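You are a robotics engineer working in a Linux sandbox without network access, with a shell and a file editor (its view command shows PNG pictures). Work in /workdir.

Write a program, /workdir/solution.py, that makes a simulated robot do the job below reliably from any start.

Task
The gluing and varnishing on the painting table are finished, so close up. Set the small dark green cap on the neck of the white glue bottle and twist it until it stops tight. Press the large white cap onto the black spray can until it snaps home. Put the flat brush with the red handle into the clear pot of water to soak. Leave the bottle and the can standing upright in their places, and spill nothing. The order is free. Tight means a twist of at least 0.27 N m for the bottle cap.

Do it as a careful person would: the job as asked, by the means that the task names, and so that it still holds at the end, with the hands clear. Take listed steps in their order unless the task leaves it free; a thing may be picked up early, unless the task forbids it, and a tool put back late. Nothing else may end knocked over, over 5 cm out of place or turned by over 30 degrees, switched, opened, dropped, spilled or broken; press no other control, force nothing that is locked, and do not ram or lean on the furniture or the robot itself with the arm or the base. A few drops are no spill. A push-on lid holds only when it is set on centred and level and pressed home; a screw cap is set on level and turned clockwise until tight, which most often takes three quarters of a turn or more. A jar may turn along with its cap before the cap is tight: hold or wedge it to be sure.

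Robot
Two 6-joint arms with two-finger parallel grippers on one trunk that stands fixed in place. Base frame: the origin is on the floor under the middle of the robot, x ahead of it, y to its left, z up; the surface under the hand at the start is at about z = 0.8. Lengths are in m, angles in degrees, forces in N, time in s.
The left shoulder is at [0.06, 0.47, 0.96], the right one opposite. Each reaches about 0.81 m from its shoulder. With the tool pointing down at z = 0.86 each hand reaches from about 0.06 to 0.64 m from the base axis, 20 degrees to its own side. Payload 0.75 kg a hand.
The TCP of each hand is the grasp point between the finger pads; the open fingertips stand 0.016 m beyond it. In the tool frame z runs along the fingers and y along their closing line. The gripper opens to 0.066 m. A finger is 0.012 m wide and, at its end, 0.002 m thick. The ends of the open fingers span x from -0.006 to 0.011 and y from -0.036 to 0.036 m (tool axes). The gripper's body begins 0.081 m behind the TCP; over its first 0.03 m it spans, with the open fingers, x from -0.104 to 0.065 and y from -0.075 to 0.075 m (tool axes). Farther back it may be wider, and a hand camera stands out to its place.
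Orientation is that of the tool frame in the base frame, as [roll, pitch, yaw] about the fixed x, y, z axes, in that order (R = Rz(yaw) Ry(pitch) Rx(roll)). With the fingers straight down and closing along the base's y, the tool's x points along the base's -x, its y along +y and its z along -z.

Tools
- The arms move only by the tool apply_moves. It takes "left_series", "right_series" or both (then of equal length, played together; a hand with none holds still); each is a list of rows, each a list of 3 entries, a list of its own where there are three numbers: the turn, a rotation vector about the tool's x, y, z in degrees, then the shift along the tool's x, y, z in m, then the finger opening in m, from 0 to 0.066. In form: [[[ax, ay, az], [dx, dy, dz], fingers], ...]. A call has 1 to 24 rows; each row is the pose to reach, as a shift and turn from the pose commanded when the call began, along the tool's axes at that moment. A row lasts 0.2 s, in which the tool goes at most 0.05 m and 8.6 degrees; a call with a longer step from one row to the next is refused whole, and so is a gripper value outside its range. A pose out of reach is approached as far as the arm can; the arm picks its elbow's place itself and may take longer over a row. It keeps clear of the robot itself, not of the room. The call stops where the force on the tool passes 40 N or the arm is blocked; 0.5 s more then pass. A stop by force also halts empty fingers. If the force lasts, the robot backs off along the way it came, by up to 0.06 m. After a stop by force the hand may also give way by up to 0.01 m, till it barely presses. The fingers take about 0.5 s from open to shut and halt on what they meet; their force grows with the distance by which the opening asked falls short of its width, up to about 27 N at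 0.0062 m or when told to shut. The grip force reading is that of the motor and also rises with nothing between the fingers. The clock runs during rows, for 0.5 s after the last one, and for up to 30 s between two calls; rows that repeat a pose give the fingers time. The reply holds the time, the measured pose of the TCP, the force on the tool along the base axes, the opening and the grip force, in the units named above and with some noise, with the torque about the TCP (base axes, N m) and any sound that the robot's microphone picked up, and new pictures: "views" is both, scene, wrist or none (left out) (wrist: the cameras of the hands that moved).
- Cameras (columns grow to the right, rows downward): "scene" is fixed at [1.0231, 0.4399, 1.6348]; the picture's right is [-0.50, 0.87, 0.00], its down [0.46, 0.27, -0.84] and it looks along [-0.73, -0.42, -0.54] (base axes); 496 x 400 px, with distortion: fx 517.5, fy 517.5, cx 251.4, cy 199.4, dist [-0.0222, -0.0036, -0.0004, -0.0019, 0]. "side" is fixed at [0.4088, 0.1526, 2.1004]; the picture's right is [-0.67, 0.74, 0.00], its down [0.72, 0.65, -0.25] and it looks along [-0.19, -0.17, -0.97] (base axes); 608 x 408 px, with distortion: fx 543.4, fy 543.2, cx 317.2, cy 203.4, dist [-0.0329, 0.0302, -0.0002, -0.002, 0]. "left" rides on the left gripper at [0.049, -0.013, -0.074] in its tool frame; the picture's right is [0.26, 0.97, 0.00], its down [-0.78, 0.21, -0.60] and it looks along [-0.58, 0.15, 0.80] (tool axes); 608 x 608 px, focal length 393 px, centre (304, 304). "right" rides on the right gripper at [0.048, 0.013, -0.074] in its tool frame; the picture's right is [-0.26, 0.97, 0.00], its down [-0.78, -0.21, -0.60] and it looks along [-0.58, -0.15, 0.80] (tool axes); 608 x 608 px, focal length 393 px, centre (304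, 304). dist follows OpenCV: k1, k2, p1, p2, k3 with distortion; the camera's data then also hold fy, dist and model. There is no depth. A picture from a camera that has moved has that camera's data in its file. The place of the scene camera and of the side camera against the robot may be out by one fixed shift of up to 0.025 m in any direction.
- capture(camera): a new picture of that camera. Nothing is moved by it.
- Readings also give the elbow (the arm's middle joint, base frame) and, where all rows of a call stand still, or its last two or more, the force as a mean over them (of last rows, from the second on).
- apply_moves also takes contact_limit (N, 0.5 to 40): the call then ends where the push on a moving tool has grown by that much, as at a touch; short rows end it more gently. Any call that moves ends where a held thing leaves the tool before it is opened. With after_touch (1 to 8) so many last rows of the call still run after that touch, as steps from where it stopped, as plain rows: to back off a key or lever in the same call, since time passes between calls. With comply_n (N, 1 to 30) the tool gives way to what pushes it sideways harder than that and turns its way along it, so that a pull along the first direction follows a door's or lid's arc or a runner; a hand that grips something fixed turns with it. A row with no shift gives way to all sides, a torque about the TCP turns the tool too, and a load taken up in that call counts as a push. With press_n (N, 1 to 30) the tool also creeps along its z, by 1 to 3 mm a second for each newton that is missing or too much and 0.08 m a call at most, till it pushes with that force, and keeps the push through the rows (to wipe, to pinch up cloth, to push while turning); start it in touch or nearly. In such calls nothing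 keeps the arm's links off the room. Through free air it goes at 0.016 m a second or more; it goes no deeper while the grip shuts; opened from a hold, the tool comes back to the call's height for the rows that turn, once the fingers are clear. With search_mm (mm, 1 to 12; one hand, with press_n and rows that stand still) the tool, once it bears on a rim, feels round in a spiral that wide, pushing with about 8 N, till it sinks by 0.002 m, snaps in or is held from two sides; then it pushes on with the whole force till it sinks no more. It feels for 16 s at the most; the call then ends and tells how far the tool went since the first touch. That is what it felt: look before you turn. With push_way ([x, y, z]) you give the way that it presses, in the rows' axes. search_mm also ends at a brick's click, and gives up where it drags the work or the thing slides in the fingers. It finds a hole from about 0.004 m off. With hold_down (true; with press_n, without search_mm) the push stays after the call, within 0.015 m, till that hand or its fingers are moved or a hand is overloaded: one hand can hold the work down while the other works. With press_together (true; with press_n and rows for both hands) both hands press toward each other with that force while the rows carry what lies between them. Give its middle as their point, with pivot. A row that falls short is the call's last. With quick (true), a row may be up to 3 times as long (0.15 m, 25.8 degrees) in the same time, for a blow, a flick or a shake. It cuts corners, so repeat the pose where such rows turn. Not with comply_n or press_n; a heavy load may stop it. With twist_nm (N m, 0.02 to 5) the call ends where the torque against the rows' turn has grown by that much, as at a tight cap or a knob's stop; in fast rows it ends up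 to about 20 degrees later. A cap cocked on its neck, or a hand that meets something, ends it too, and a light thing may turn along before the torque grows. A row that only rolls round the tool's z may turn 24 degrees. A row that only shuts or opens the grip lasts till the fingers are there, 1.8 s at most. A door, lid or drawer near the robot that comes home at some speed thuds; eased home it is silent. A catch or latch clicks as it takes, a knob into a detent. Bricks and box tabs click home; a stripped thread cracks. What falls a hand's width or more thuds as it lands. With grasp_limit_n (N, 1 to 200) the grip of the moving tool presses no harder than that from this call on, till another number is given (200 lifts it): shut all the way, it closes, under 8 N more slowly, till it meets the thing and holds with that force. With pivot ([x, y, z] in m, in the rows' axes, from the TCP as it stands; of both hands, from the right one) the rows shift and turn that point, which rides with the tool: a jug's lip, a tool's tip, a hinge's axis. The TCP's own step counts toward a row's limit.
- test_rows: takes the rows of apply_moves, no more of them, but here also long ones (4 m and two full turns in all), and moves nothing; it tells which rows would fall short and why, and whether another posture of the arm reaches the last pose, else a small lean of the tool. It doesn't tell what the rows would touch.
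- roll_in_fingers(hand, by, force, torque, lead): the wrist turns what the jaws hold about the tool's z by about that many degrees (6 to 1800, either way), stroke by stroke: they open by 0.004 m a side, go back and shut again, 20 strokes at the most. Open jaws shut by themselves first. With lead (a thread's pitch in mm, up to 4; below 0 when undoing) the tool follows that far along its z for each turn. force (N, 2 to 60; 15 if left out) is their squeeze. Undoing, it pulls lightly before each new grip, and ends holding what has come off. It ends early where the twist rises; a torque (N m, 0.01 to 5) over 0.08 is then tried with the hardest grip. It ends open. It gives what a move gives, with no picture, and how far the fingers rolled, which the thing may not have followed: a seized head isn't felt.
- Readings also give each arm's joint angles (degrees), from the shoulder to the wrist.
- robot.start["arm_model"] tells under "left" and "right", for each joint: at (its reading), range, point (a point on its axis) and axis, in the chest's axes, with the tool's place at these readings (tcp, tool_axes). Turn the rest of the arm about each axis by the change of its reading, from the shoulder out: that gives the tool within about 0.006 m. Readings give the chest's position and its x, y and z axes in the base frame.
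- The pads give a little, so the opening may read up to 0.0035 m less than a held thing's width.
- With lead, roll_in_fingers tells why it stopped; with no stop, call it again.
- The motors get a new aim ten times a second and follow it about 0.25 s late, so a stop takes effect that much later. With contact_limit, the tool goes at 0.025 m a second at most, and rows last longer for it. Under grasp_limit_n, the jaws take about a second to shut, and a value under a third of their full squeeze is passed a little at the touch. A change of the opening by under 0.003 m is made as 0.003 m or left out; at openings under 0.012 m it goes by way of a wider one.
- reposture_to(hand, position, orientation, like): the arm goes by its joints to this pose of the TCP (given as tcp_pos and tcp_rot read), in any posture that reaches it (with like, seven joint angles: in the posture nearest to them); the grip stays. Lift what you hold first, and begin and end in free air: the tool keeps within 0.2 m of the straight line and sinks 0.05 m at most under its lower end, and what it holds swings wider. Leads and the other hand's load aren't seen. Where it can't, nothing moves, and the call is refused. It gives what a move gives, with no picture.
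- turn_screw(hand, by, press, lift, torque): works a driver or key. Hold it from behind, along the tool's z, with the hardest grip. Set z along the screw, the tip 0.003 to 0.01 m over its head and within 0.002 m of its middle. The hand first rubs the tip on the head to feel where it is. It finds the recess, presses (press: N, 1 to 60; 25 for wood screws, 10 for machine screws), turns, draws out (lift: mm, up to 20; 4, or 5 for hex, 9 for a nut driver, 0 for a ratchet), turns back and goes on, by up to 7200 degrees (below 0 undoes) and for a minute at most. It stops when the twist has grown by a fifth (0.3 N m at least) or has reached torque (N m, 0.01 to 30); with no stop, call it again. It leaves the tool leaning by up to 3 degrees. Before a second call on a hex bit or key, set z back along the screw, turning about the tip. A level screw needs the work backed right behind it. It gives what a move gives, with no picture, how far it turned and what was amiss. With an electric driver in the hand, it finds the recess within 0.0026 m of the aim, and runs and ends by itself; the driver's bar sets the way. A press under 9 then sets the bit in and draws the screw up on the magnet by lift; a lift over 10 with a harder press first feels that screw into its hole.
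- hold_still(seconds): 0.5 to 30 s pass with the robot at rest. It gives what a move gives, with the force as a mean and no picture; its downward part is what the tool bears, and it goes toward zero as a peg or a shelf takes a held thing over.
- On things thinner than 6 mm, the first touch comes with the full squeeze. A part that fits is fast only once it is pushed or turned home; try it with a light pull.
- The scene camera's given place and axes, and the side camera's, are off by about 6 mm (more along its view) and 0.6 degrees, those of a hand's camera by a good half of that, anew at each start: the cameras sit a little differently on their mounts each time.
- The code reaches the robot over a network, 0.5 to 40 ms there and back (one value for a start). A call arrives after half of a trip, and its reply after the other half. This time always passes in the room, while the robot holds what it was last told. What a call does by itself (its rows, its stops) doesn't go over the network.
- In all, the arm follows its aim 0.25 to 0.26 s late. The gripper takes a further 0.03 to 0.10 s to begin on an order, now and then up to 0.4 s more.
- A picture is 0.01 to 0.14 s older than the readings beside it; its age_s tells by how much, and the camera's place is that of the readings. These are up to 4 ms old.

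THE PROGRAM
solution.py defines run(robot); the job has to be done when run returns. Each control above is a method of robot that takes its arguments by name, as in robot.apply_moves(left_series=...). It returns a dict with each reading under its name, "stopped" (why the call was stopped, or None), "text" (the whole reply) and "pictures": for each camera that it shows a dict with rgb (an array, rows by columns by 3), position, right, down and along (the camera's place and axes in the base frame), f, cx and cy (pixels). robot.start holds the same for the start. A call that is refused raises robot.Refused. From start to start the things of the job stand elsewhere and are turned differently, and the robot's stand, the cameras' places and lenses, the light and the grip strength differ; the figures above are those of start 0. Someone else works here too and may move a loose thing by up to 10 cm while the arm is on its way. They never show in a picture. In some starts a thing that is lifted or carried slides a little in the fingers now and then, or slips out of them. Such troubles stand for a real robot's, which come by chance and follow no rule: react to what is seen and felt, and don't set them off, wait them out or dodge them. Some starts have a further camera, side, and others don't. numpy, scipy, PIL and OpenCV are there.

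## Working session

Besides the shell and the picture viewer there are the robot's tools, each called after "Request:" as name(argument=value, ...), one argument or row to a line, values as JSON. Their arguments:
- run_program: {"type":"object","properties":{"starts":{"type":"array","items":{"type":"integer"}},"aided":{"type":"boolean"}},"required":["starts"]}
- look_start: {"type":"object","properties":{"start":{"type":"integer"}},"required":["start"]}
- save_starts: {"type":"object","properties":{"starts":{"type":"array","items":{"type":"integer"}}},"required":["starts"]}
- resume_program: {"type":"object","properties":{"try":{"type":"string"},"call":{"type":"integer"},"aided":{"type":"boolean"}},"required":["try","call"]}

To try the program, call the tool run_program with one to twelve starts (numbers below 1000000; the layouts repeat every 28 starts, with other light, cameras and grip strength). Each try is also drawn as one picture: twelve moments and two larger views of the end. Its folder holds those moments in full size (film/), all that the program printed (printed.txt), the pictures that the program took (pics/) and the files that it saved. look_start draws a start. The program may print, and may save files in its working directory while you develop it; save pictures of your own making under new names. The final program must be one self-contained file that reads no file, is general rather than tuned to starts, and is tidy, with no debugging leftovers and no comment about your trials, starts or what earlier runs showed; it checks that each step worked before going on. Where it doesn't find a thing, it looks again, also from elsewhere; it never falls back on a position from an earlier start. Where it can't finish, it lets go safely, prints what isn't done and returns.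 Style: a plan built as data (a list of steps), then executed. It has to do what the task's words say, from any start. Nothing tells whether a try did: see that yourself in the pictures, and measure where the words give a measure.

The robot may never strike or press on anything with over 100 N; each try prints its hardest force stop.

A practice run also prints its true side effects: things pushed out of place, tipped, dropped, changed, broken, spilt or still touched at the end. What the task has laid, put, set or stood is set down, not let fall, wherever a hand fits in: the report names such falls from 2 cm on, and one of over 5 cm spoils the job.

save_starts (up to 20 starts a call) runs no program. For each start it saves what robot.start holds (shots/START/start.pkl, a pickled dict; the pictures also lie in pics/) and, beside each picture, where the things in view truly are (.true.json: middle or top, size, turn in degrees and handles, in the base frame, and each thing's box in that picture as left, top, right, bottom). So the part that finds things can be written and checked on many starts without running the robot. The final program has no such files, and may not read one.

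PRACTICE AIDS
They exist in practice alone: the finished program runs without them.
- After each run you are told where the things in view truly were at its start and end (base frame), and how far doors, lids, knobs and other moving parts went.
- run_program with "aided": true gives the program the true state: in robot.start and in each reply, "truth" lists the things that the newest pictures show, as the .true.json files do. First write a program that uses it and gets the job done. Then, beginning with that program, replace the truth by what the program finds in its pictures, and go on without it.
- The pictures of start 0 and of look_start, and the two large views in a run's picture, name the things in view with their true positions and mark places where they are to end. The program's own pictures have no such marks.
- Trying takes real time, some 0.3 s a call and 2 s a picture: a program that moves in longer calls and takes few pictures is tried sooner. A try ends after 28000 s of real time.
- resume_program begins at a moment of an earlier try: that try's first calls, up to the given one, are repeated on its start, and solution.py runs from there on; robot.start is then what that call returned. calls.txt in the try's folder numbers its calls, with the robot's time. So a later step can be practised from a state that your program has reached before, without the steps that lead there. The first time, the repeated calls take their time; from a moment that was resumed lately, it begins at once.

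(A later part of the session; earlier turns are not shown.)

```bash
cd /workdir/dev && cat src/6_scene.py
```

```text
# ---------------------------------------------------------------- the scene

SURVEY = np.array([[72, 14, 50, -26, 114, -10], [52, -8, 90, -30, 102, -42],
                   [60, -28, 104, -28, 95, -62], [2, -30, 100, 25, 98, -85],
                   [10, 13, 58, 31, 108, -125], [28, 15, 55, 31, 112, 100],
                   [30, -20, 92, 0, 106, 45]], float)
PARKED = SURVEY[-1]
OTHER_ANGLES = np.array([[0, 0, 0, 0, 0, 0], [7, 0, 0, 0, -10, 25], [-7, 0, 0, 0, -10, -25]])
WORK_AREA = block((0.25, 0.55, -0.3, 0.3, 0), (0.25, 0.55, -0.3, 0.3, 0), 0.02)
SEEN, SURELY_SEEN = 0.4, 0.55  # shares of an outline that have to lie on edges
SMALL_OPENING = 0.048  # for the bottle's neck, its cap and the brush
VANTAGE_SHIFTS = np.array([(x, y, z) for x in np.linspace(-0.15, 0.15, 13)
                           for y in np.linspace(-0.15, 0.15, 13) for z in (0.03, 0.06, 0.1, 0.14)])
SLIPS = [np.zeros(6)] + [1.5 * sign * np.eye(6)[k] for k in (0, 2, 4) for sign in (1, -1)]


def has_moved(before, after, tolerance=0.008):
    step = before.offset_to(after)
    return np.linalg.norm(step[:3] * [1, 1, 0.5]) > tolerance or np.linalg.norm(step[3:]) > 5


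class Thing:
    def __init__(self, name):
        self.name, self.shape = name, SHAPES[name]
        self.pose = None  # while it is held: where it is to be set down
        self.home = None  # where it was before the robot moved it
        self.on_table = True


class Scene:
    """Where the things and the arms are, and how to look for them and get to them."""

    def __init__(self, robot):
        self.robot = robot
        self.arms = self.left, self.right = Arm(robot, 'left'), Arm(robot, 'right')
        self.things = {name: Thing(name) for name in SHAPES}
        self.table_edge = None
        self.angles = cycle(OTHER_ANGLES)

    def bearer(self, thing):
        return next((arm for arm in self.arms if arm.held is thing), None)

    def pose_of(self, thing):
        arm = self.bearer(thing)
        return arm.pose @ arm.hold if arm else thing.pose

    def cloud(self, thing):
        pose = self.pose_of(thing)
        return pose(thing.shape.points) if pose else WORK_AREA + UP * (TABLE + thing.shape.height)

    def others(self, *things):
        return [other for other in self.things.values() if other not in things]

    def partner(self, arm):
        return self.left if arm is self.right else self.right

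    def nearest_arm(self, point):
        return min(self.arms, key=lambda arm: np.linalg.norm(point - arm.shoulder))

    def obstacles(self, arm, *spared, opening=None):
        """What is in an arm's way. The spared things do not count, be they held or not."""
        clouds = [self.cloud(thing) for thing in self.others(arm.held, *spared)]
        load = arm.load[:0] if arm.held in spared else arm.load
        return Obstacles(arm, clouds, self.partner(arm), opening or arm.width, load)

    def travel(self, arm, posture):
        stopped = arm.follow(self.obstacles(arm).route(posture))
        if stopped:
            raise Trouble(f'the {arm.name} arm was stopped: {stopped}')

    def park(self, *arms):
        for arm in arms or self.arms:
            if np.abs(arm.q - PARKED).max() > 10:
                self.travel(arm, PARKED)

    # Looking

    def snap(self, arm):
        view = View(arm, self.robot.capture(camera=arm.name)['pictures'][arm.name])
        view.cover_fingers()
        return view

    def unhidden(self, view, thing):
        """A copy of the view without what stands between the camera and a thing."""
        def distance(other):
            return np.linalg.norm((self.pose_of(other).p - view.pose.p)[:2])

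        view, partner = copy(view), self.partner(view.arm)
        view.free = view.free.copy()
        for other in self.others(thing):
            pose = self.pose_of(other)
            if pose and not other.shape.clear and (other is view.arm.held or (
                    thing.pose and other.shape.height > 0.1 and distance(other) < distance(thing))):
                view.cover(other.shape.points, pose)
        if partner.opening == 0:
            for finger in both_fingers(FINGER, partner.width):
                view.cover(finger, partner.pose)
        return view

    def locate(self, thing, views):
        """Find a thing that stands on the table; tell whether it was seen."""
        spread = np.array([0.005, 0.005, 0.002, 0, 0, 3 * (len(thing.shape.yaws) > 1)])
        views = [self.unhidden(view, thing) for view in views]
        guesses = candidates(thing.shape, views) + [thing.pose] * bool(thing.pose)
        pose, support = best_fit(fit_shape(thing.shape, guess, spread, views) for guess in guesses)
        stayed = thing.pose and not has_moved(thing.pose, pose)
        if support < (SEEN if stayed or len(views) > 2 else SURELY_SEEN):
            return False
        thing.pose = pose
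        return True

    def presence(self, thing, view, shape=None):
        """How well a view bears out that a thing of this shape stands in the thing's place."""
        pose, support = fit_shape(shape or thing.shape, thing.pose, [0.003, 0.003, 0.001, 0, 0, 0],
                                  [self.unhidden(view, thing)])
        return 0.0 if has_moved(thing.pose, pose, 0.005) else support

    def look_around(self, arm, angles):
        self.park(self.partner(arm))
        views = []
        for posture in SURVEY + angles:
            self.travel(arm, posture)
            views.append(self.snap(arm))
        return views

    def locate_all(self, views):
        """Bring the places of all things on the table up to date; return those that were seen."""
        return [thing for thing in self.others(self.left.held, self.right.held)
                if thing.on_table and self.locate(thing, views)]

    def survey(self):
        """Look at the table from all sides, calibrate the arms and find the things."""
        views, angles = [View(arm, self.robot.start['pictures'][arm.name]) for arm in self.arms], next(self.angles)
        for arm in self.arms:
            views += self.look_around(arm, angles)
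            calibrate_camera(arm, [view for view in views if view.arm is arm])
        for view in views:
            view.cover_fingers()
        calibrate_joints(self.arms, views)
        self.table_edge = table_edge(views)
        self.locate_all(views)

    def search(self, things, *arms):
        """Look all over the table, from new angles each time, until these things are seen."""
        views, angles = [], next(self.angles)
        for arm in arms or self.arms:
            views += self.look_around(arm, angles)
        seen = self.locate_all(views)
        missing = [thing.name for thing in things if thing.on_table and thing not in seen]
        if missing:
            raise Trouble('did not find the ' + ' and the '.join(missing))

    def vantage(self, arm, thing, move):
        """A posture close to a move's start from which the hand's camera sees the top of a thing."""
        mask = View(arm, self.robot.start['pictures'][arm.name])
        mask.cover_fingers(arm.width)
        mask.cover(arm.load, mask.tool)
        goal = move.poses[0]
        top = thing.pose(np.vstack([points for points, _ in thing.shape.marks
                                    if points[0, 2] > thing.shape.height - 0.045]))
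        options = []
        for angle in (0, 45, -45, 90, -90):
            R = turn('z', angle) @ goal.R
            pixels = mask.project((top - goal.p - VANTAGE_SHIFTS[:, None]) @ R, mask.tool)
            for shift, share in zip(VANTAGE_SHIFTS, mask.look_up(mask.free, pixels).mean(1)):
                cost = 0.15 * (1 - share) + 0.2 * np.linalg.norm(shift) + 2e-4 * abs(angle)
                options.append((cost, [Pose(goal.p + shift, R), goal]))
        return self.obstacles(arm).choose(options, move.posture).posture

    def approach(self, arm, thing, plan):
        """Go close to a thing and make sure of its place.

        plan() gives the move to be made at the thing. Its poses are returned for the place where
        the thing was last seen.
        """
        for _ in range(5):
            move, before = plan(), thing.pose
            self.travel(arm, self.vantage(arm, thing, move))
            view = self.snap(arm)
            if arm.held and self.check_hold(arm, view):
                continue
            if not self.locate(thing, [view]):
                if self.partner(arm).opening == 0:
                    break
                self.search([thing], arm)
            elif not has_moved(before, thing.pose):
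                return [thing.pose @ before.inverse() @ pose for pose in move.poses]
        raise Trouble(f'could not make sure where the {thing.name} is')

    # Handling

    def close_on(self, arm, thing, plan, opening):
        """Close the jaws on a thing. plan() gives the poses that lead up to the grasp."""
        if arm.opening != opening:
            arm.jaws(opening)
        *lead, short, grasp = self.approach(arm, thing, plan)
        for pose in (*lead, short):
            arm.reach(pose, 0.5)
        before = thing.pose
        if not self.locate(thing, [self.snap(arm)]) or has_moved(before, thing.pose):
            raise Trouble(f'the {thing.name} is no longer there')
        short, grasp = (thing.pose @ before.inverse() @ pose for pose in (short, grasp))
        arm.reach(short, 0.3, 0.0007)
        arm.reach(grasp, 0.25)
        arm.jaws(0.0)
        if not -0.008 < arm.width - thing.shape.width_at(thing.pose.inverse() @ grasp) < 0.005:
            raise Trouble(f'the jaws missed the {thing.name}')

    def pick_up(self, arm, thing, plan, opening, height=0.025):
        self.close_on(arm, thing, plan, opening)
        arm.held, arm.hold = thing, arm.pose.inverse() @ thing.pose
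        arm.reach(arm.pose.shifted(height * UP), 0.4)
        self.check_hold(arm, self.snap(arm))

    def check_hold(self, arm, view):
        """See how the held thing sits in the jaws now; tell whether it has slid."""
        spread = np.array([0.004, 0.001, 0.004, 1, 6, 1])
        pose, support = best_fit(
            fit_shape(arm.held.shape, view.tool.nudged(guess * spread), spread, [view], arm.hold)
            for guess in SLIPS)
        if support < SEEN or arm.is_empty():
            raise Trouble(f'the {arm.held.name} does not sit properly in the jaws')
        before, arm.hold = arm.hold, view.tool.inverse() @ pose
        return has_moved(before, arm.hold, 0.004)

    def deliver(self, arm, thing, plan):
        """Take the held thing to another one, by way of the two poses that plan() gives."""
        for _ in range(2):
            hold = arm.hold
            above, goal = (pose @ hold for pose in self.approach(arm, thing, plan))
            arm.reach(above @ arm.hold.inverse(), 0.6)
            view = self.snap(arm)
            if not self.check_hold(arm, view) and self.presence(thing, view) > SEEN:
                break
        arm.reach(goal @ arm.hold.inverse(), 0.3, 0.0007)

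    def set_down(self, arm):
        """Lower the held thing to its place on the table and let go of it."""
        thing, place = arm.held, arm.held.pose
        with suppress(Trouble):
            self.check_hold(arm, self.snap(arm))
        arm.reach(place.shifted(0.003 * UP) @ arm.hold.inverse(), 0.4)
        arm.slide(arm.pose.shifted(-0.005 * UP), 0.15)
        self.let_go(arm)
        thing.pose = place

    def let_go(self, arm, distance=0.04):
        """Open the jaws and draw the fingers back."""
        if arm.held:
            arm.held.pose = arm.pose @ arm.hold
        arm.held = None
        arm.jaws(SMALL_OPENING if arm.width < 0.035 else FULLY_OPEN)
        for way in (-arm.pose.axis, unit(UP - arm.pose.axis), unit(arm.shoulder - arm.pose.p) + UP):
            path = arm.line(arm.q, arm.pose.shifted(distance * way))
            if path is not None:
                arm.follow(path, 0.4)
                return

    def put_back(self, arm):
        """Take the held thing out of where it is and set it down where it came from."""
        goal = arm.held.pose @ arm.hold.inverse()
        if np.linalg.norm((goal.p - arm.pose.p)[:2]) > 0.02:
            while self.obstacles(arm).clearance([arm.q], 0.03) < 0.015 and arm.pose.p[2] < TABLE + 0.32:
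                arm.reach(arm.pose.shifted(0.03 * UP), 0.4)
            move = self.obstacles(arm).choose([(0, [goal.shifted(0.04 * UP), goal])], least=0)
            self.travel(arm, move.posture)
        self.set_down(arm)

    def make_safe(self):
        """Empty both hands without dropping anything, and take them out of the way."""
        for arm in sorted(self.arms, key=lambda arm: -arm.pose.p[2]):
            if arm.held and arm.is_empty():
                arm.held = None
            if arm.held:
                try:
                    self.put_back(arm)
                except Trouble:
                    arm.lower_to_touch()
            if arm.opening == 0 or self.obstacles(arm).clearance([arm.q]) < 0.015:
                self.let_go(arm, 0.06)
        self.park()
```

```bash
cd /workdir/dev && cat src/7_job.py src/8_plan.py
```

```text
# ---------------------------------------------------------------- the job

CAN_RIM, CAP_SEAT, CAP_TIGHT = 0.189, 0.148, 0.143  # heights of the caps' lower edges when they are on
CAP_GRIP = 0.02  # the tool's height over the bottle cap's lower edge
BRUSH_LEAN = 20
WRIST_BENT_BACK = [0, 0, 0, 0, -40, 0]
STROKE = 288  # how far the wrist rolls in one go
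TIGHT = 0.27  # N m
SPOT_SHIFTS = sorted((np.array([x, y, 0]) * 0.02 for x in range(-13, 8) for y in range(-13, 11)),
                     key=np.linalg.norm)


def from_above(arm, point, tilts=(0,)):
    """Ways for a hand to come down on a point: their costs and tool axes."""
    outward = bearing(point - arm.shoulder)
    return [(2e-4 * tilt + 4e-5 * abs(angle), pointing(outward + angle, tilt))
            for tilt in tilts for angle in range(-150, 151, 10)]


def brush_grasps(places, tilts):
    """Grasps across the lying brush, in its own frame, with their costs."""
    return [(2e-4 * abs(tilt - 25) + 0.1 * abs(x - places[0]),
             Pose([x, 0, Brush.height / 2], pointing(0, tilt, roll)) @ Pose(-PAD_TIP))
            for x in places for tilt in tilts for roll in (0, 180)]


def placing(arm, R, point):
    """The tool pose, with axes close to R, at which the held thing stands level on a point."""
    R = swing(R @ arm.hold.axis, UP) @ R
    return Pose(point - R @ arm.hold.p, R)


def backward(pose):
    """The level direction of the hand's camera side."""
    return unit(np.cross(pose.R[:, 1], -UP))


class Job(Scene):
    def __init__(self, robot):
        super().__init__(robot)
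        self.can, self.can_cap, self.bottle, self.bottle_cap, self.pot, self.brush = (
            self.things[name] for name in ('can', 'can cap', 'bottle', 'bottle cap', 'pot', 'brush'))
        self.twister = None  # the arm that screws the bottle cap on
        self.is_tight = False

    # Moving a thing to where there is room to work on it

    def is_on_table(self, thing, shift):
        """Whether a thing can be shifted so without coming close to the table's edge."""
        return shift[0] >= min(0, self.table_edge + 0.015 - self.cloud(thing)[:, 0].min())

    def low_way(self, arm, thing, spot):
        """Shifts that take a thing to a spot, just above the table."""
        obstacles, shift = self.obstacles(arm, thing), (spot - thing.pose.p) * [1, 1, 0]
        cloud = thing.pose(thing.shape.points[::3])
        room = min(0.012, 0.8 * obstacles.gaps(cloud).min())
        for height, bend in ((0.012, 0), (0.012, 0.05), (0.012, -0.05), (0.04, 0),
                             (0.012, 0.1), (0.012, -0.1)):
            middle = shift / 2 + bend * unit(np.cross(UP, shift))
            way = [height * UP, height * UP + middle, height * UP + shift, shift]
            if (self.is_on_table(thing, np.minimum(middle, shift))
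                    and obstacles.gaps(cloud + polyline(way, 0.01)[0][:, None]).min() > room):
                return way
        raise Trouble(f'there is no clear way for the {thing.name}')

    def plan_carry(self, arm, thing, spot):
        """A grasp with which the brush or the bottle can be carried to a spot."""
        if thing is self.brush:
            grasps = [(cost, thing.pose @ grasp)
                      for cost, grasp in brush_grasps((-0.05, 0.015, 0.045), range(-40, 41, 20))]
        else:
            top = thing.pose.p + UP * (thing.shape.height - 0.007)
            grasps = [(cost, Pose(top, R) @ Pose(-PAD_END))
                      for cost, R in from_above(arm, top, (0, 12, 24, 36, 48))]
        way = [0.025 * UP, 0 * UP, *self.low_way(arm, thing, spot)]
        options = [(cost, [grasp.shifted(shift) for shift in way]) for cost, grasp in grasps]
        move = self.obstacles(arm, thing, opening=SMALL_OPENING).choose(options)
        return replace(move, poses=move.poses[:2])

    def carry(self, arm, thing, spot):
        self.pick_up(arm, thing, lambda: self.plan_carry(arm, thing, spot), SMALL_OPENING, 0.012)
        thing.home = thing.home or thing.pose
        for shift in self.low_way(arm, thing, spot)[:-1]:
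            arm.reach(thing.pose.shifted(shift) @ arm.hold.inverse(), 0.4)
        thing.pose = Pose([*spot[:2], thing.pose.p[2]], thing.pose.R)
        self.set_down(arm)
        if not self.locate(thing, [self.snap(arm)]):
            raise Trouble(f'the {thing.name} is not where it was set down')

    def make_room(self, thing, suits):
        """Unless suits(room) holds where a thing is, carry it to the nearest spot where it does."""
        here = thing.pose
        arm = self.nearest_arm(here.p)

        def will_do(shift, room):
            thing.pose = here.shifted(shift)
            suitable, thing.pose = suits(room), here
            with suppress(Trouble):
                return suitable and (not shift.any() or self.plan_carry(arm, thing, here.p + shift))

        for room, farthest in ((0.012, 0), (0.018, 0.15), (0.014, 0.3), (LEAST_ROOM, 0.3)):
            for shift in SPOT_SHIFTS:
                if (np.linalg.norm(shift) <= farthest and self.is_on_table(thing, shift)
                        and will_do(shift, room)):
                    if shift.any():
                        self.carry(arm, thing, here.p + shift)
                    return
        raise Trouble(f'there is no spot with room to work on the {thing.name}')

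    # Both caps

    def offer_cap(self, arm, vessel, height):
        """Bring the held cap, level and centred, down to a height on its vessel."""
        def plan():
            tilt = turn('y', np.degrees(np.arcsin(arm.hold.axis[0])))
            points = [vessel.pose.p + UP * z for z in (vessel.shape.height + 0.015, height)]
            options = [(cost, [placing(arm, R @ tilt, point) for point in points])
                       for cost, R in from_above(arm, vessel.pose.p)]
            return self.obstacles(arm, vessel).choose(options)

        self.deliver(arm, vessel, plan)

    def leave_cap(self, arm, vessel, height):
        """Let go of the cap and see that it stays on. It is part of the vessel from then on."""
        cap, place = arm.held, arm.held.pose
        capped = vessel.shape.with_cap(cap.shape, height)
        arm.press(1, 5)
        self.let_go(arm)
        del self.things[cap.name]
        view = self.snap(arm)
        if self.presence(vessel, view, capped) < max(SEEN, self.presence(vessel, view)):
            self.things[cap.name], cap.pose = cap, place
            raise Trouble(f'the {cap.name} did not stay on')
        vessel.shape, cap.on_table = capped, False

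    # The spray can

    def take_can_cap(self):
        """The cap is nearly as wide as the jaws, so they sweep onto it from the side."""
        arm, cap = self.nearest_arm(self.can_cap.pose.p), self.can_cap
        over_can = self.can.pose.p + UP * 0.33
        for tilt in range(0, 61, 10):
            posture = arm.solve(Pose(over_can, pointing(bearing(over_can - arm.shoulder), tilt)))
            if posture is not None and arm.at_ease(posture):
                break

        def plan():
            point, options = cap.pose.p + UP * 0.042, []
            for cost, R in from_above(arm, point, [tilt, tilt + 15, tilt + 30]):
                grasp = Pose(point, R) @ Pose(-PAD_MIDDLE)
                beside = grasp.shifted(0.03 * backward(grasp))
                options.append((cost, [beside.shifted(0.04 * UP), beside, grasp]))
            return self.obstacles(arm, cap, opening=FULLY_OPEN).choose(options)

        self.pick_up(arm, cap, plan, FULLY_OPEN)

    def press_can_cap(self):
        arm = self.bearer(self.can_cap)
        self.offer_cap(arm, self.can, CAN_RIM + 0.008)
        for force in (8, 14, 20, 26):
            arm.press(force, 10)
            if 'snap' in arm.report:
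                break
        else:
            raise Trouble('the can cap did not snap home')
        self.leave_cap(arm, self.can, CAN_RIM)

    # The brush

    def plan_dip(self, arm, hold):
        """The brush goes in at the pot's middle and ends leaning away from the hand."""
        pot, options = self.pot, []
        for angle in range(-150, 151, 15):
            heading = turn('z', bearing(arm.shoulder - pot.pose.p) + angle)
            R = heading @ turn('y', 90 - BRUSH_LEAN)
            tips = pot.pose.p + np.array([[0, 0, pot.shape.height + 0.02], [0.015, 0, 0.011]]) @ heading.T
            options.append((6e-5 * abs(angle),
                            [Pose(tip - R @ Brush.TIP, R) @ hold.inverse() for tip in tips]))
        return self.obstacles(arm, self.brush, opening=SMALL_OPENING).choose(options)

    def dipping_grasps(self, arm):
        """The grasps on the handle with which this arm can dip the brush."""
        options = []
        for cost, grasp in brush_grasps((-0.05, -0.065), range(0, 51, 10)):
            with suppress(Trouble):
                room = self.plan_dip(arm, grasp.inverse()).room
                options.append((cost + max(AMPLE_ROOM - room, 0), grasp))
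        return options

    def take_brush(self):
        brush, grasps = self.brush, {arm: self.dipping_grasps(arm) for arm in self.arms}

        def plan(arm, room=LEAST_ROOM):
            options = [(cost, [(brush.pose @ grasp).shifted(0.025 * UP), brush.pose @ grasp])
                       for cost, grasp in grasps[arm]]
            return self.obstacles(arm, brush, opening=SMALL_OPENING).choose(options, least=room)

        def best_arm(room):
            scores = {}
            for arm in self.arms:
                with suppress(Trouble):
                    scores[arm] = plan(arm, room).score
            return max(scores, key=scores.get, default=None)

        self.make_room(brush, best_arm)
        arm = best_arm(LEAST_ROOM) or self.nearest_arm(brush.pose.p)
        self.pick_up(arm, brush, lambda: plan(arm), SMALL_OPENING, 0.04)

    def dip_brush(self):
        arm, brush = self.bearer(self.brush), self.brush
        self.deliver(arm, self.pot, lambda: self.plan_dip(arm, arm.hold))
        self.let_go(arm, 0.06)
        view, spread = self.snap(arm), np.array([0.004, 0.006, 0.006, 15, 5, 5])
        pose, support = best_fit(fit_shape(brush.shape, brush.pose.nudged([0, 0, 0, 0, lean, 0]),
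                                           spread, [view]) for lean in (0, -7, -14))
        tip = pose([Brush.TIP])[0] - self.pot.pose.p
        if support < SEEN or np.hypot(*tip[:2]) > self.pot.shape.radius or tip[2] > 0.03:
            raise Trouble('the brush does not stand in the pot')
        brush.pose, brush.on_table = pose, False

    # The glue bottle

    def plan_cap_grasp(self, arm):
        point = self.bottle_cap.pose.p + UP * CAP_GRIP
        options = [(cost, [Pose(point + 0.02 * UP, R), Pose(point, R)])
                   for cost, R in from_above(arm, point)]
        return self.obstacles(arm, self.bottle_cap, opening=SMALL_OPENING).choose(options)

    def plan_side_grasp(self, arm, least=LEAST_ROOM):
        point, options = self.bottle.pose.p + UP * 0.078, []
        for angle in range(-40, 41, 8):
            grasp = Pose(point, pointing(bearing(point - arm.shoulder) + angle, 82))
            grasp = grasp @ Pose(-PAD_MIDDLE + [0, 0, 0.004])
            options.append((1e-4 * abs(angle), [grasp @ Pose([0, 0, -0.06]), grasp]))
        obstacles = self.obstacles(arm, self.bottle, self.bottle_cap, opening=FULLY_OPEN)
        return obstacles.choose(options, WRIST_BENT_BACK, least)

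    def plan_screwing(self, arm):
        """Come down on the cap with the wrist wound up and with room for a whole stroke."""
        point = self.bottle.pose.p + UP * (CAP_SEAT + CAP_GRIP)
        R = pointing(bearing(point - arm.shoulder), 0, -STROKE / 2 - 6)
        poses = [Pose(point + 0.025 * UP, R)] + [Pose(point, R @ turn('z', roll))
                                                 for roll in np.linspace(0, STROKE + 12, 4)]
        move = self.obstacles(arm, self.bottle, opening=SMALL_OPENING).choose([(0, poses)])
        return replace(move, poses=poses[:2])

    def bring_bottle(self):
        """Have the bottle stand where one hand can hold it while the other screws the cap on."""
        arm = self.twister = self.nearest_arm(self.bottle.pose.p)

        def suits(room):
            with suppress(Trouble):
                self.plan_side_grasp(self.partner(arm), room)
                return self.plan_screwing(arm).room > room and (
                    not self.bottle_cap.on_table or self.plan_cap_grasp(arm).room > room)

        self.make_room(self.bottle, suits)

    def take_bottle_cap(self):
        arm = self.twister
        self.pick_up(arm, self.bottle_cap, lambda: self.plan_cap_grasp(arm), SMALL_OPENING)

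    def set_bottle_cap(self):
        arm, bottle = self.twister, self.bottle
        self.offer_cap(arm, bottle, bottle.shape.height + 0.003)
        for options in ({}, {'search_mm': 4}):
            arm.press(5, 12, **options)
            if (arm.pose @ arm.hold).p[2] - bottle.pose.p[2] < CAP_SEAT + 0.004:
                break
        else:
            raise Trouble('the bottle cap did not slip over the neck')
        self.leave_cap(arm, bottle, CAP_SEAT)

    def hold_bottle(self):
        arm = self.partner(self.twister)
        self.close_on(arm, self.bottle, lambda: self.plan_side_grasp(arm), FULLY_OPEN)

    def screw_bottle_cap(self):
        """Turn the cap stroke by stroke until it is tight. The pads slip before the thread can suffer."""
        arm, twists = self.twister, []
        self.close_on(arm, self.bottle, lambda: self.plan_screwing(arm), SMALL_OPENING)
        start = arm.pose
        for stroke in range(1, 6):
            for _ in range(8):
                if arm.press(5, 4, STROKE / 32) or self.partner(arm).is_empty():
                    raise Trouble('the bottle gave way while its cap was turned')
                twists.append(arm.moment[2])
                friction = min(np.median(twists), 0.15)
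                if twists[-1] - friction > TIGHT + 0.05:
                    arm.press(5, 3, 4)
                    self.bottle.shape = SHAPES['bottle'].with_cap(SHAPES['bottle cap'], CAP_TIGHT)
                    self.is_tight = True
                    return
            arm.jaws(SMALL_OPENING)
            arm.roll(-STROKE)
            arm.reach(start.shifted(-0.002 * min(stroke, 2) * UP), 0.3, 0.001)
            arm.jaws(0.0)
        raise Trouble('the bottle cap did not get tight')

    def release_bottle(self):
        self.let_go(self.twister)
        self.let_go(self.partner(self.twister), 0.07)
        if not self.locate(self.bottle, [self.snap(self.twister)]):
            raise Trouble('the closed bottle is not seen standing')
        self.park(self.partner(self.twister))

    def return_bottle(self):
        if self.bottle.home and has_moved(self.bottle.home, self.bottle.pose, 0.015):
            if not (self.is_tight or self.bottle_cap.on_table):
                raise Trouble('the bottle cannot be carried by a loose cap')
            self.carry(self.twister, self.bottle, self.bottle.home.p)


# ---------------------------------------------------------------- the plan

@dataclass
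class Task:
    goal: str
    things: list  # whose places have to be known
    steps: list
    after: str = ''  # a goal that has to be reached first


SURVEYED, CAP_SET = 'survey the table', 'set the green cap on the glue bottle'
HANDS_CLEAR = Task('take the hands clear', [], [Job.park])
PLAN = [
    Task(SURVEYED, [], [Job.survey]),
    Task('press the white cap onto the spray can', ['can', 'can cap'],
         [Job.take_can_cap, Job.press_can_cap], after=SURVEYED),
    HANDS_CLEAR,
    Task('put the brush into the pot', ['pot', 'brush'], [Job.take_brush, Job.dip_brush], after=SURVEYED),
    HANDS_CLEAR,
    Task(CAP_SET, ['bottle', 'bottle cap'],
         [Job.bring_bottle, Job.take_bottle_cap, Job.set_bottle_cap], after=SURVEYED),
    Task('twist the green cap tight', ['bottle'],
         [Job.hold_bottle, Job.screw_bottle_cap, Job.release_bottle], after=CAP_SET),
    Task('put the glue bottle back in its place', ['bottle'], [Job.return_bottle], after=SURVEYED),
    HANDS_CLEAR,
]
ATTEMPTS = 4


def carry_out(job, task):
    """Run a task's steps. After trouble, empty the hands, look at the table afresh and begin again."""
    things = [job.things[name] for name in task.things]
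    for attempt in range(ATTEMPTS):
        try:
            if things and (attempt or not all(thing.pose for thing in things)):
                job.search(things)
            for step in task.steps:
                step(job)
            return True
        except (Trouble, job.robot.Refused) as trouble:
            print(f'Trouble while trying to {task.goal}: {trouble}.')
        try:
            job.make_safe()
        except (Trouble, job.robot.Refused) as trouble:
            print(f'Trouble while backing off: {trouble}.')
    return False


def run(robot):
    job, undone = Job(robot), []
    for task in PLAN:
        if task.after in undone or not carry_out(job, task):
            undone.append(task.goal)
    print('Not done: ' + '; '.join(undone) + '.' if undone else 'The painting table is closed up.')
```

```bash
cd /workdir/dev && cat full.py dbg.py harness.py rv.py mo.py kin.py; ls /workdir/runs | tail; nproc; free -g
```

```text
import sys; sys.path.insert(0,'/workdir/dev')
import dbg,robo
def run(robot):
    r=dbg.Proxy(robot); dbg.hook(r); dbg.guard(r,lambda:robo.run(r))
"""dev hooks: logs estimates against the truth, checkpoints"""
import robo,pickle,os,time,traceback,numpy as np,cv2
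from robo import *
from harness import Proxy
NM={'bottle':'glue bottle','bottle cap':'bottle cap','can':'spray can','can cap':'spray can cap','pot':'brush pot','brush':'small brush'}
def tr(r,name):
    t=r.truth.get(NM[name]); return t and (t['centre'],t.get('yaw'),t.get('tilt'))
def hook(r):
    last={}
    bf=robo.best_fit
    def best_fit(fits):
        o=bf(fits); last['fit']=o; return o
    robo.best_fit=best_fit
    loc=Scene.locate
    def locate(s,thing,views,*a,**k):
        b=thing.pose; ok=loc(s,thing,views,*a,**k); p,sup=last['fit']; t=tr(r,thing.name)
        r.say('locate',thing.name,len(views),ok,'sup',round(sup,2),'p',p.p,'moved',None if b is None else np.round((p.p-b.p)*1e3,1),'err',t and np.round((p.p[:2]-t[0][:2])*1e3,1))
        if len(views)==1: overlay(r,views[0],thing.shape,p,'loc_'+thing.name)
        return ok
    Scene.locate=locate
    ch=Scene.check_hold
    def check_hold(s,arm,view):
        b=arm.hold; n=arm.held.name; sh=arm.held.shape
        try: return ch(s,arm,view)
        finally:
            p,sup=last['fit']; h=view.tool.inverse()@p
            r.say('hold',n,'sup',round(sup,2),'p',np.round(h.p*1e3,1),'change',np.round((h.p-b.p)*1e3,1),np.round(to_rotvec(h.R@b.R.T),1),'w',arm.width,'truth',tr(r,n))
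            overlay(r,view,sh,p,'hold_'+n)
    Scene.check_hold=check_hold
    pr=Scene.presence
    def presence(s,thing,view,shape=None):
        o=pr(s,thing,view,shape); r.say('presence',thing.name,'capped' if shape else '',round(o,2),tr(r,thing.name)); overlay(r,view,shape or thing.shape,thing.pose,'pres_'+thing.name+'c'*bool(shape)); return o
    Scene.presence=presence
    ps=Arm.press
    def press(s,*a,**k):
        o=ps(s,*a,**k); r.say('press',a,k,'z',s.pose.p[2],'F',s.force,'Mz',s.moment[2],'q6',round(s.q[5])); return o
    Arm.press=press
    def wrap(f):
        def g(J):
            r.say('=====',f.__name__,r.last['time_s']); save(r,J,False)
            try: return f(J)
            except Exception as e: r.say('!!!!!',repr(e)); raise
            finally:
                if f.__name__=='dip_brush' and 'fit' in last: r.say('brush fit',last['fit'][1],last['fit'][0].p,tr(r,'brush'))
        return g
    for t in {id(t):t for t in PLAN}.values(): t.steps=[wrap(f) for f in t.steps]
    Scene.make_safe=wrap(Scene.make_safe)
    sn=Scene.snap
    def snap(s,arm):
        last['view']=sn(s,arm); return last['view']
    Scene.snap=snap
    re=Arm.reach
    def reach(s,goal,*a,**k):
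        n=r.n; o=re(s,goal,*a,**k); e=goal.offset_to(s.pose)
        r.say('reach',s.name,goal.p,'calls',r.n-n,'err',np.round(e[:3]*1e3,1),np.round(e[3:],1),'q',np.round(s.q)); return o
    Arm.reach=reach
    jw=Arm.jaws
    def jaws(s,o,**k):
        jw(s,o,**k); r.say('jaws',s.name,o,'->',s.width,'at',s.pose.p)
    Arm.jaws=jaws
def overlay(r,v,sh,pose,tag):
    im=v.rgb[...,::-1].copy(); im[v.free==0]=im[v.free==0]//2+np.uint8([60,0,0])
    uv=v.project(sh.outline((pose.inverse()@v.pose).p)[0],pose)
    for u in uv.clip(-1e4,1e4): cv2.circle(im,tuple(int(k) for k in np.rint(u*8)),9,(0,0,255),-1,cv2.LINE_AA,3)
    os.makedirs('ov',exist_ok=True); cv2.imwrite('ov/%03d_%s.jpg'%(r.n,tag.replace(' ','_')),im)
def save(r,S,say=True):
    S.robot=None; an=S.angles; S.angles=None
    for x in S.arms: x.robot=None
    pickle.dump((S,r.n,r.start,r.truth),open('ck_%03d.pkl'%r.n,'wb')); S.robot=r; S.angles=an
    for x in S.arms: x.robot=r
    if say: r.say('checkpoint',r.n)
def restore(r,f):
    S,r.n,r.start,r.truth=pickle.load(open(f,'rb')); S.robot=r; S.angles=cycle(OTHER_ANGLES); next(S.angles)
    for x in S.arms: x.robot=r
    return S
def state(r,a,*names):
    r.say('   ',a.name,'p',a.pose.p,'F',a.force,'M',a.moment,'w',a.width,'q6',round(a.q[5],1),*[tr(r,n) for n in names])
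def guard(r,f):
    try: f()
    except Exception: r.say(traceback.format_exc())
    r.say('END',r.last['time_s'],'grip',max(l.get('left_grasp_force',0) for l in r.log),max(l.get('right_grasp_force',0) for l in r.log))
    r.save()
import pickle,time,numpy as np
class Proxy:
    """logs every call; dev only"""
    def __init__(s,robot):
        s._r=robot; s.start=robot.start; s.Refused=robot.Refused; s.log=[]; s.n=0; s.out=open('dev.txt','w'); s.truth={}; s.last=robot.start
        s.keep('start',{},robot.start)
    def say(s,*a):
        print('%3d'%s.n,*[np.round(x,4).tolist() if isinstance(x,np.ndarray) else round(float(x),4) if isinstance(x,float) else x for x in a],file=s.out,flush=True)
    def keep(s,name,kw,r):
        e={k:v for k,v in r.items() if k not in('pictures',)}
        e['pictures']={c:{k:v for k,v in p.items() if k!='rgb'} for c,p in r.get('pictures',{}).items()}
        e['call']=name; e['n']=s.n; e['kw']=kw; s.log.append(e)
        for t in r.get('truth') or []: s.truth[t['name']]=t
    def save(s): pickle.dump(s.log,open('log.pkl','wb'))
    def __getattr__(s,name):
        f=getattr(s._r,name)
        def call(**kw):
            try: r=f(**kw)
            except s.Refused as e: s.say('REFUSED',name,str(e)); raise
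            s.n+=1; s.keep(name,kw,r)
            if 'left_tcp_pos' in r: s.last=r
            keys=('time_s','tcp_pos','tcp_rot','wrist_force','mean force','moment','gripper_width','grasp_force','joint angles','elbow','chest','joints allow','taken')
            x=[l for l in r['text'].split('\n') if not any(k in l.split(':')[0] for k in keys)]
            if x and name!='capture': s.say('   >>',name,x)
            return r
        return call
"""views of a dev run, with the calibration of its checkpoint"""
from dbg import *
import glob,json,re
from PIL import Image
def views(run,ck=None):
    run='/workdir/runs/'+run; log=pickle.load(open(run+'/log.pkl','rb'))
    J=pickle.load(open(ck or sorted(glob.glob(run+'/ck_*.pkl'))[0],'rb'))[0]
    fs=sorted(f for f in glob.glob(run+'/pics/*.png') if not f.split('/')[-1].startswith('000')); V={}; k=0
    for l in log:
        if 'left_tcp_pos' in l:
            for a in J.arms: a.read(l)
        if l['call']=='capture':
            (c,p),=l['pictures'].items(); p=dict(p,rgb=np.array(Image.open(fs[k]).convert('RGB'))); k+=1
            v=View(getattr(J,c),p); v.cover_fingers(); v.truth={t['name']:t for t in l.get('truth') or []}; V[l['n']]=v
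    return J,V
import sys,glob
from montage import montage
fs=[f for a in sys.argv[1:] for f in sorted(glob.glob(a))]
montage(fs,'/workdir/view/a.png',min(len(fs),3 if len(fs)<=6 else 4),w=None if len(fs)<=3 else 480 if len(fs)<=6 else 400,labels=[f.split('/')[-1][:-4] for f in fs])
"""kinematic dry run of the whole job with perfect motion and sight"""
from dbg import *
from plan_test import fake
import sys,robo
np.set_printoptions(precision=3,suppress=True,linewidth=220)
def play(s,commands,**o):
    s.reading=np.array(commands[-1]); s.command=s.reading.copy(); s.trace+=list(commands); return None
def follow(s,path,pace=1,**o): return play(s,list(path))
def jaws(s,o,**k): s.opening=o; s.width=o if o else s.thing.shape.width_at(s.thing.pose.inverse()@s.pose)
Arm.play=play; Arm.follow=follow; Arm.jaws=jaws; Arm.trace=[]
def press(s,f,*a,**k):
    s.report='snap'
    s.moment=np.array([0,0,.6])
    if f>1 and s.held: s.slide(s.pose.shifted(-UP*(.008 if s.held.name=='can cap' else .012)))
Arm.press=press
Scene.snap=lambda s,a:None; Scene.locate=lambda s,t,v,*a,**k:True; Scene.check_hold=lambda s,a,v:None; Scene.presence=lambda s,t,v,sh=None:.9 if sh else .8; robo.fit_shape=lambda sh,fr,*a:(fr,.9)
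co=Scene.close_on
def close_on(s,arm,thing,plan,opening):
    arm.thing=thing; co(s,arm,thing,plan,opening); s.notes.append('%s:%s t%d w%.0f r%.0f'%(thing.name,arm.name[0],angle_between(arm.pose.axis,-UP),arm.width*1e3,s.obstacles(arm,thing,opening=opening).clearance([arm.q],.03)[0]*1e3))
Scene.close_on=close_on
STEPS=['take_can_cap','press_can_cap','park','take_brush','dip_brush','park','bring_bottle','take_bottle_cap','set_bottle_cap','hold_bottle','screw_bottle_cap','release_bottle','return_bottle','park']
def dry(s,jit=0,verbose=False):
    J=fake(s) or (s+28<40 and fake(s+28))
    if not J: return
    J.table_edge=J.bottle_cap.pose.p[0]-.096; J.notes=[]; p=J.bottle.pose.p.copy(); out=[]; pb=J.brush.pose.p.copy()
    for a in J.arms: a.command=a.reading.copy()
    t0=time.time()
    for st in STEPS:
        t=time.time()
        try: getattr(J,st)()
        except Trouble as e:
            out.append('!! %s: %s'%(st,e)); break
        if time.time()-t>4: out.append('%s %.0fs'%(st,time.time()-t))
        if st=='take_brush': out.append('brush %s dip %.0f'%((J.brush.pose.p-pb)[:2],1e3*J.plan_dip(J.bearer(J.brush),J.bearer(J.brush).hold).room))
        if st=='bring_bottle': out.append('shift %s'%(J.bottle.pose.p-p)[:2])
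    print(s,'%.0fs'%(time.time()-t0),*out,*(J.notes if verbose else []),sep=' | ',flush=True)
if __name__=='__main__':
    for s in map(int,sys.argv[1:]): dry(s,verbose=True)
020_start1
021_start1
022_start1
023_start1
024_start1
025_start1
026_start10
026_start19
026_start24
026_start5
2
               total        used        free      shared  buff/cache   available
Mem:               3           0           3           0           0           3
Swap:              0           0           0
```

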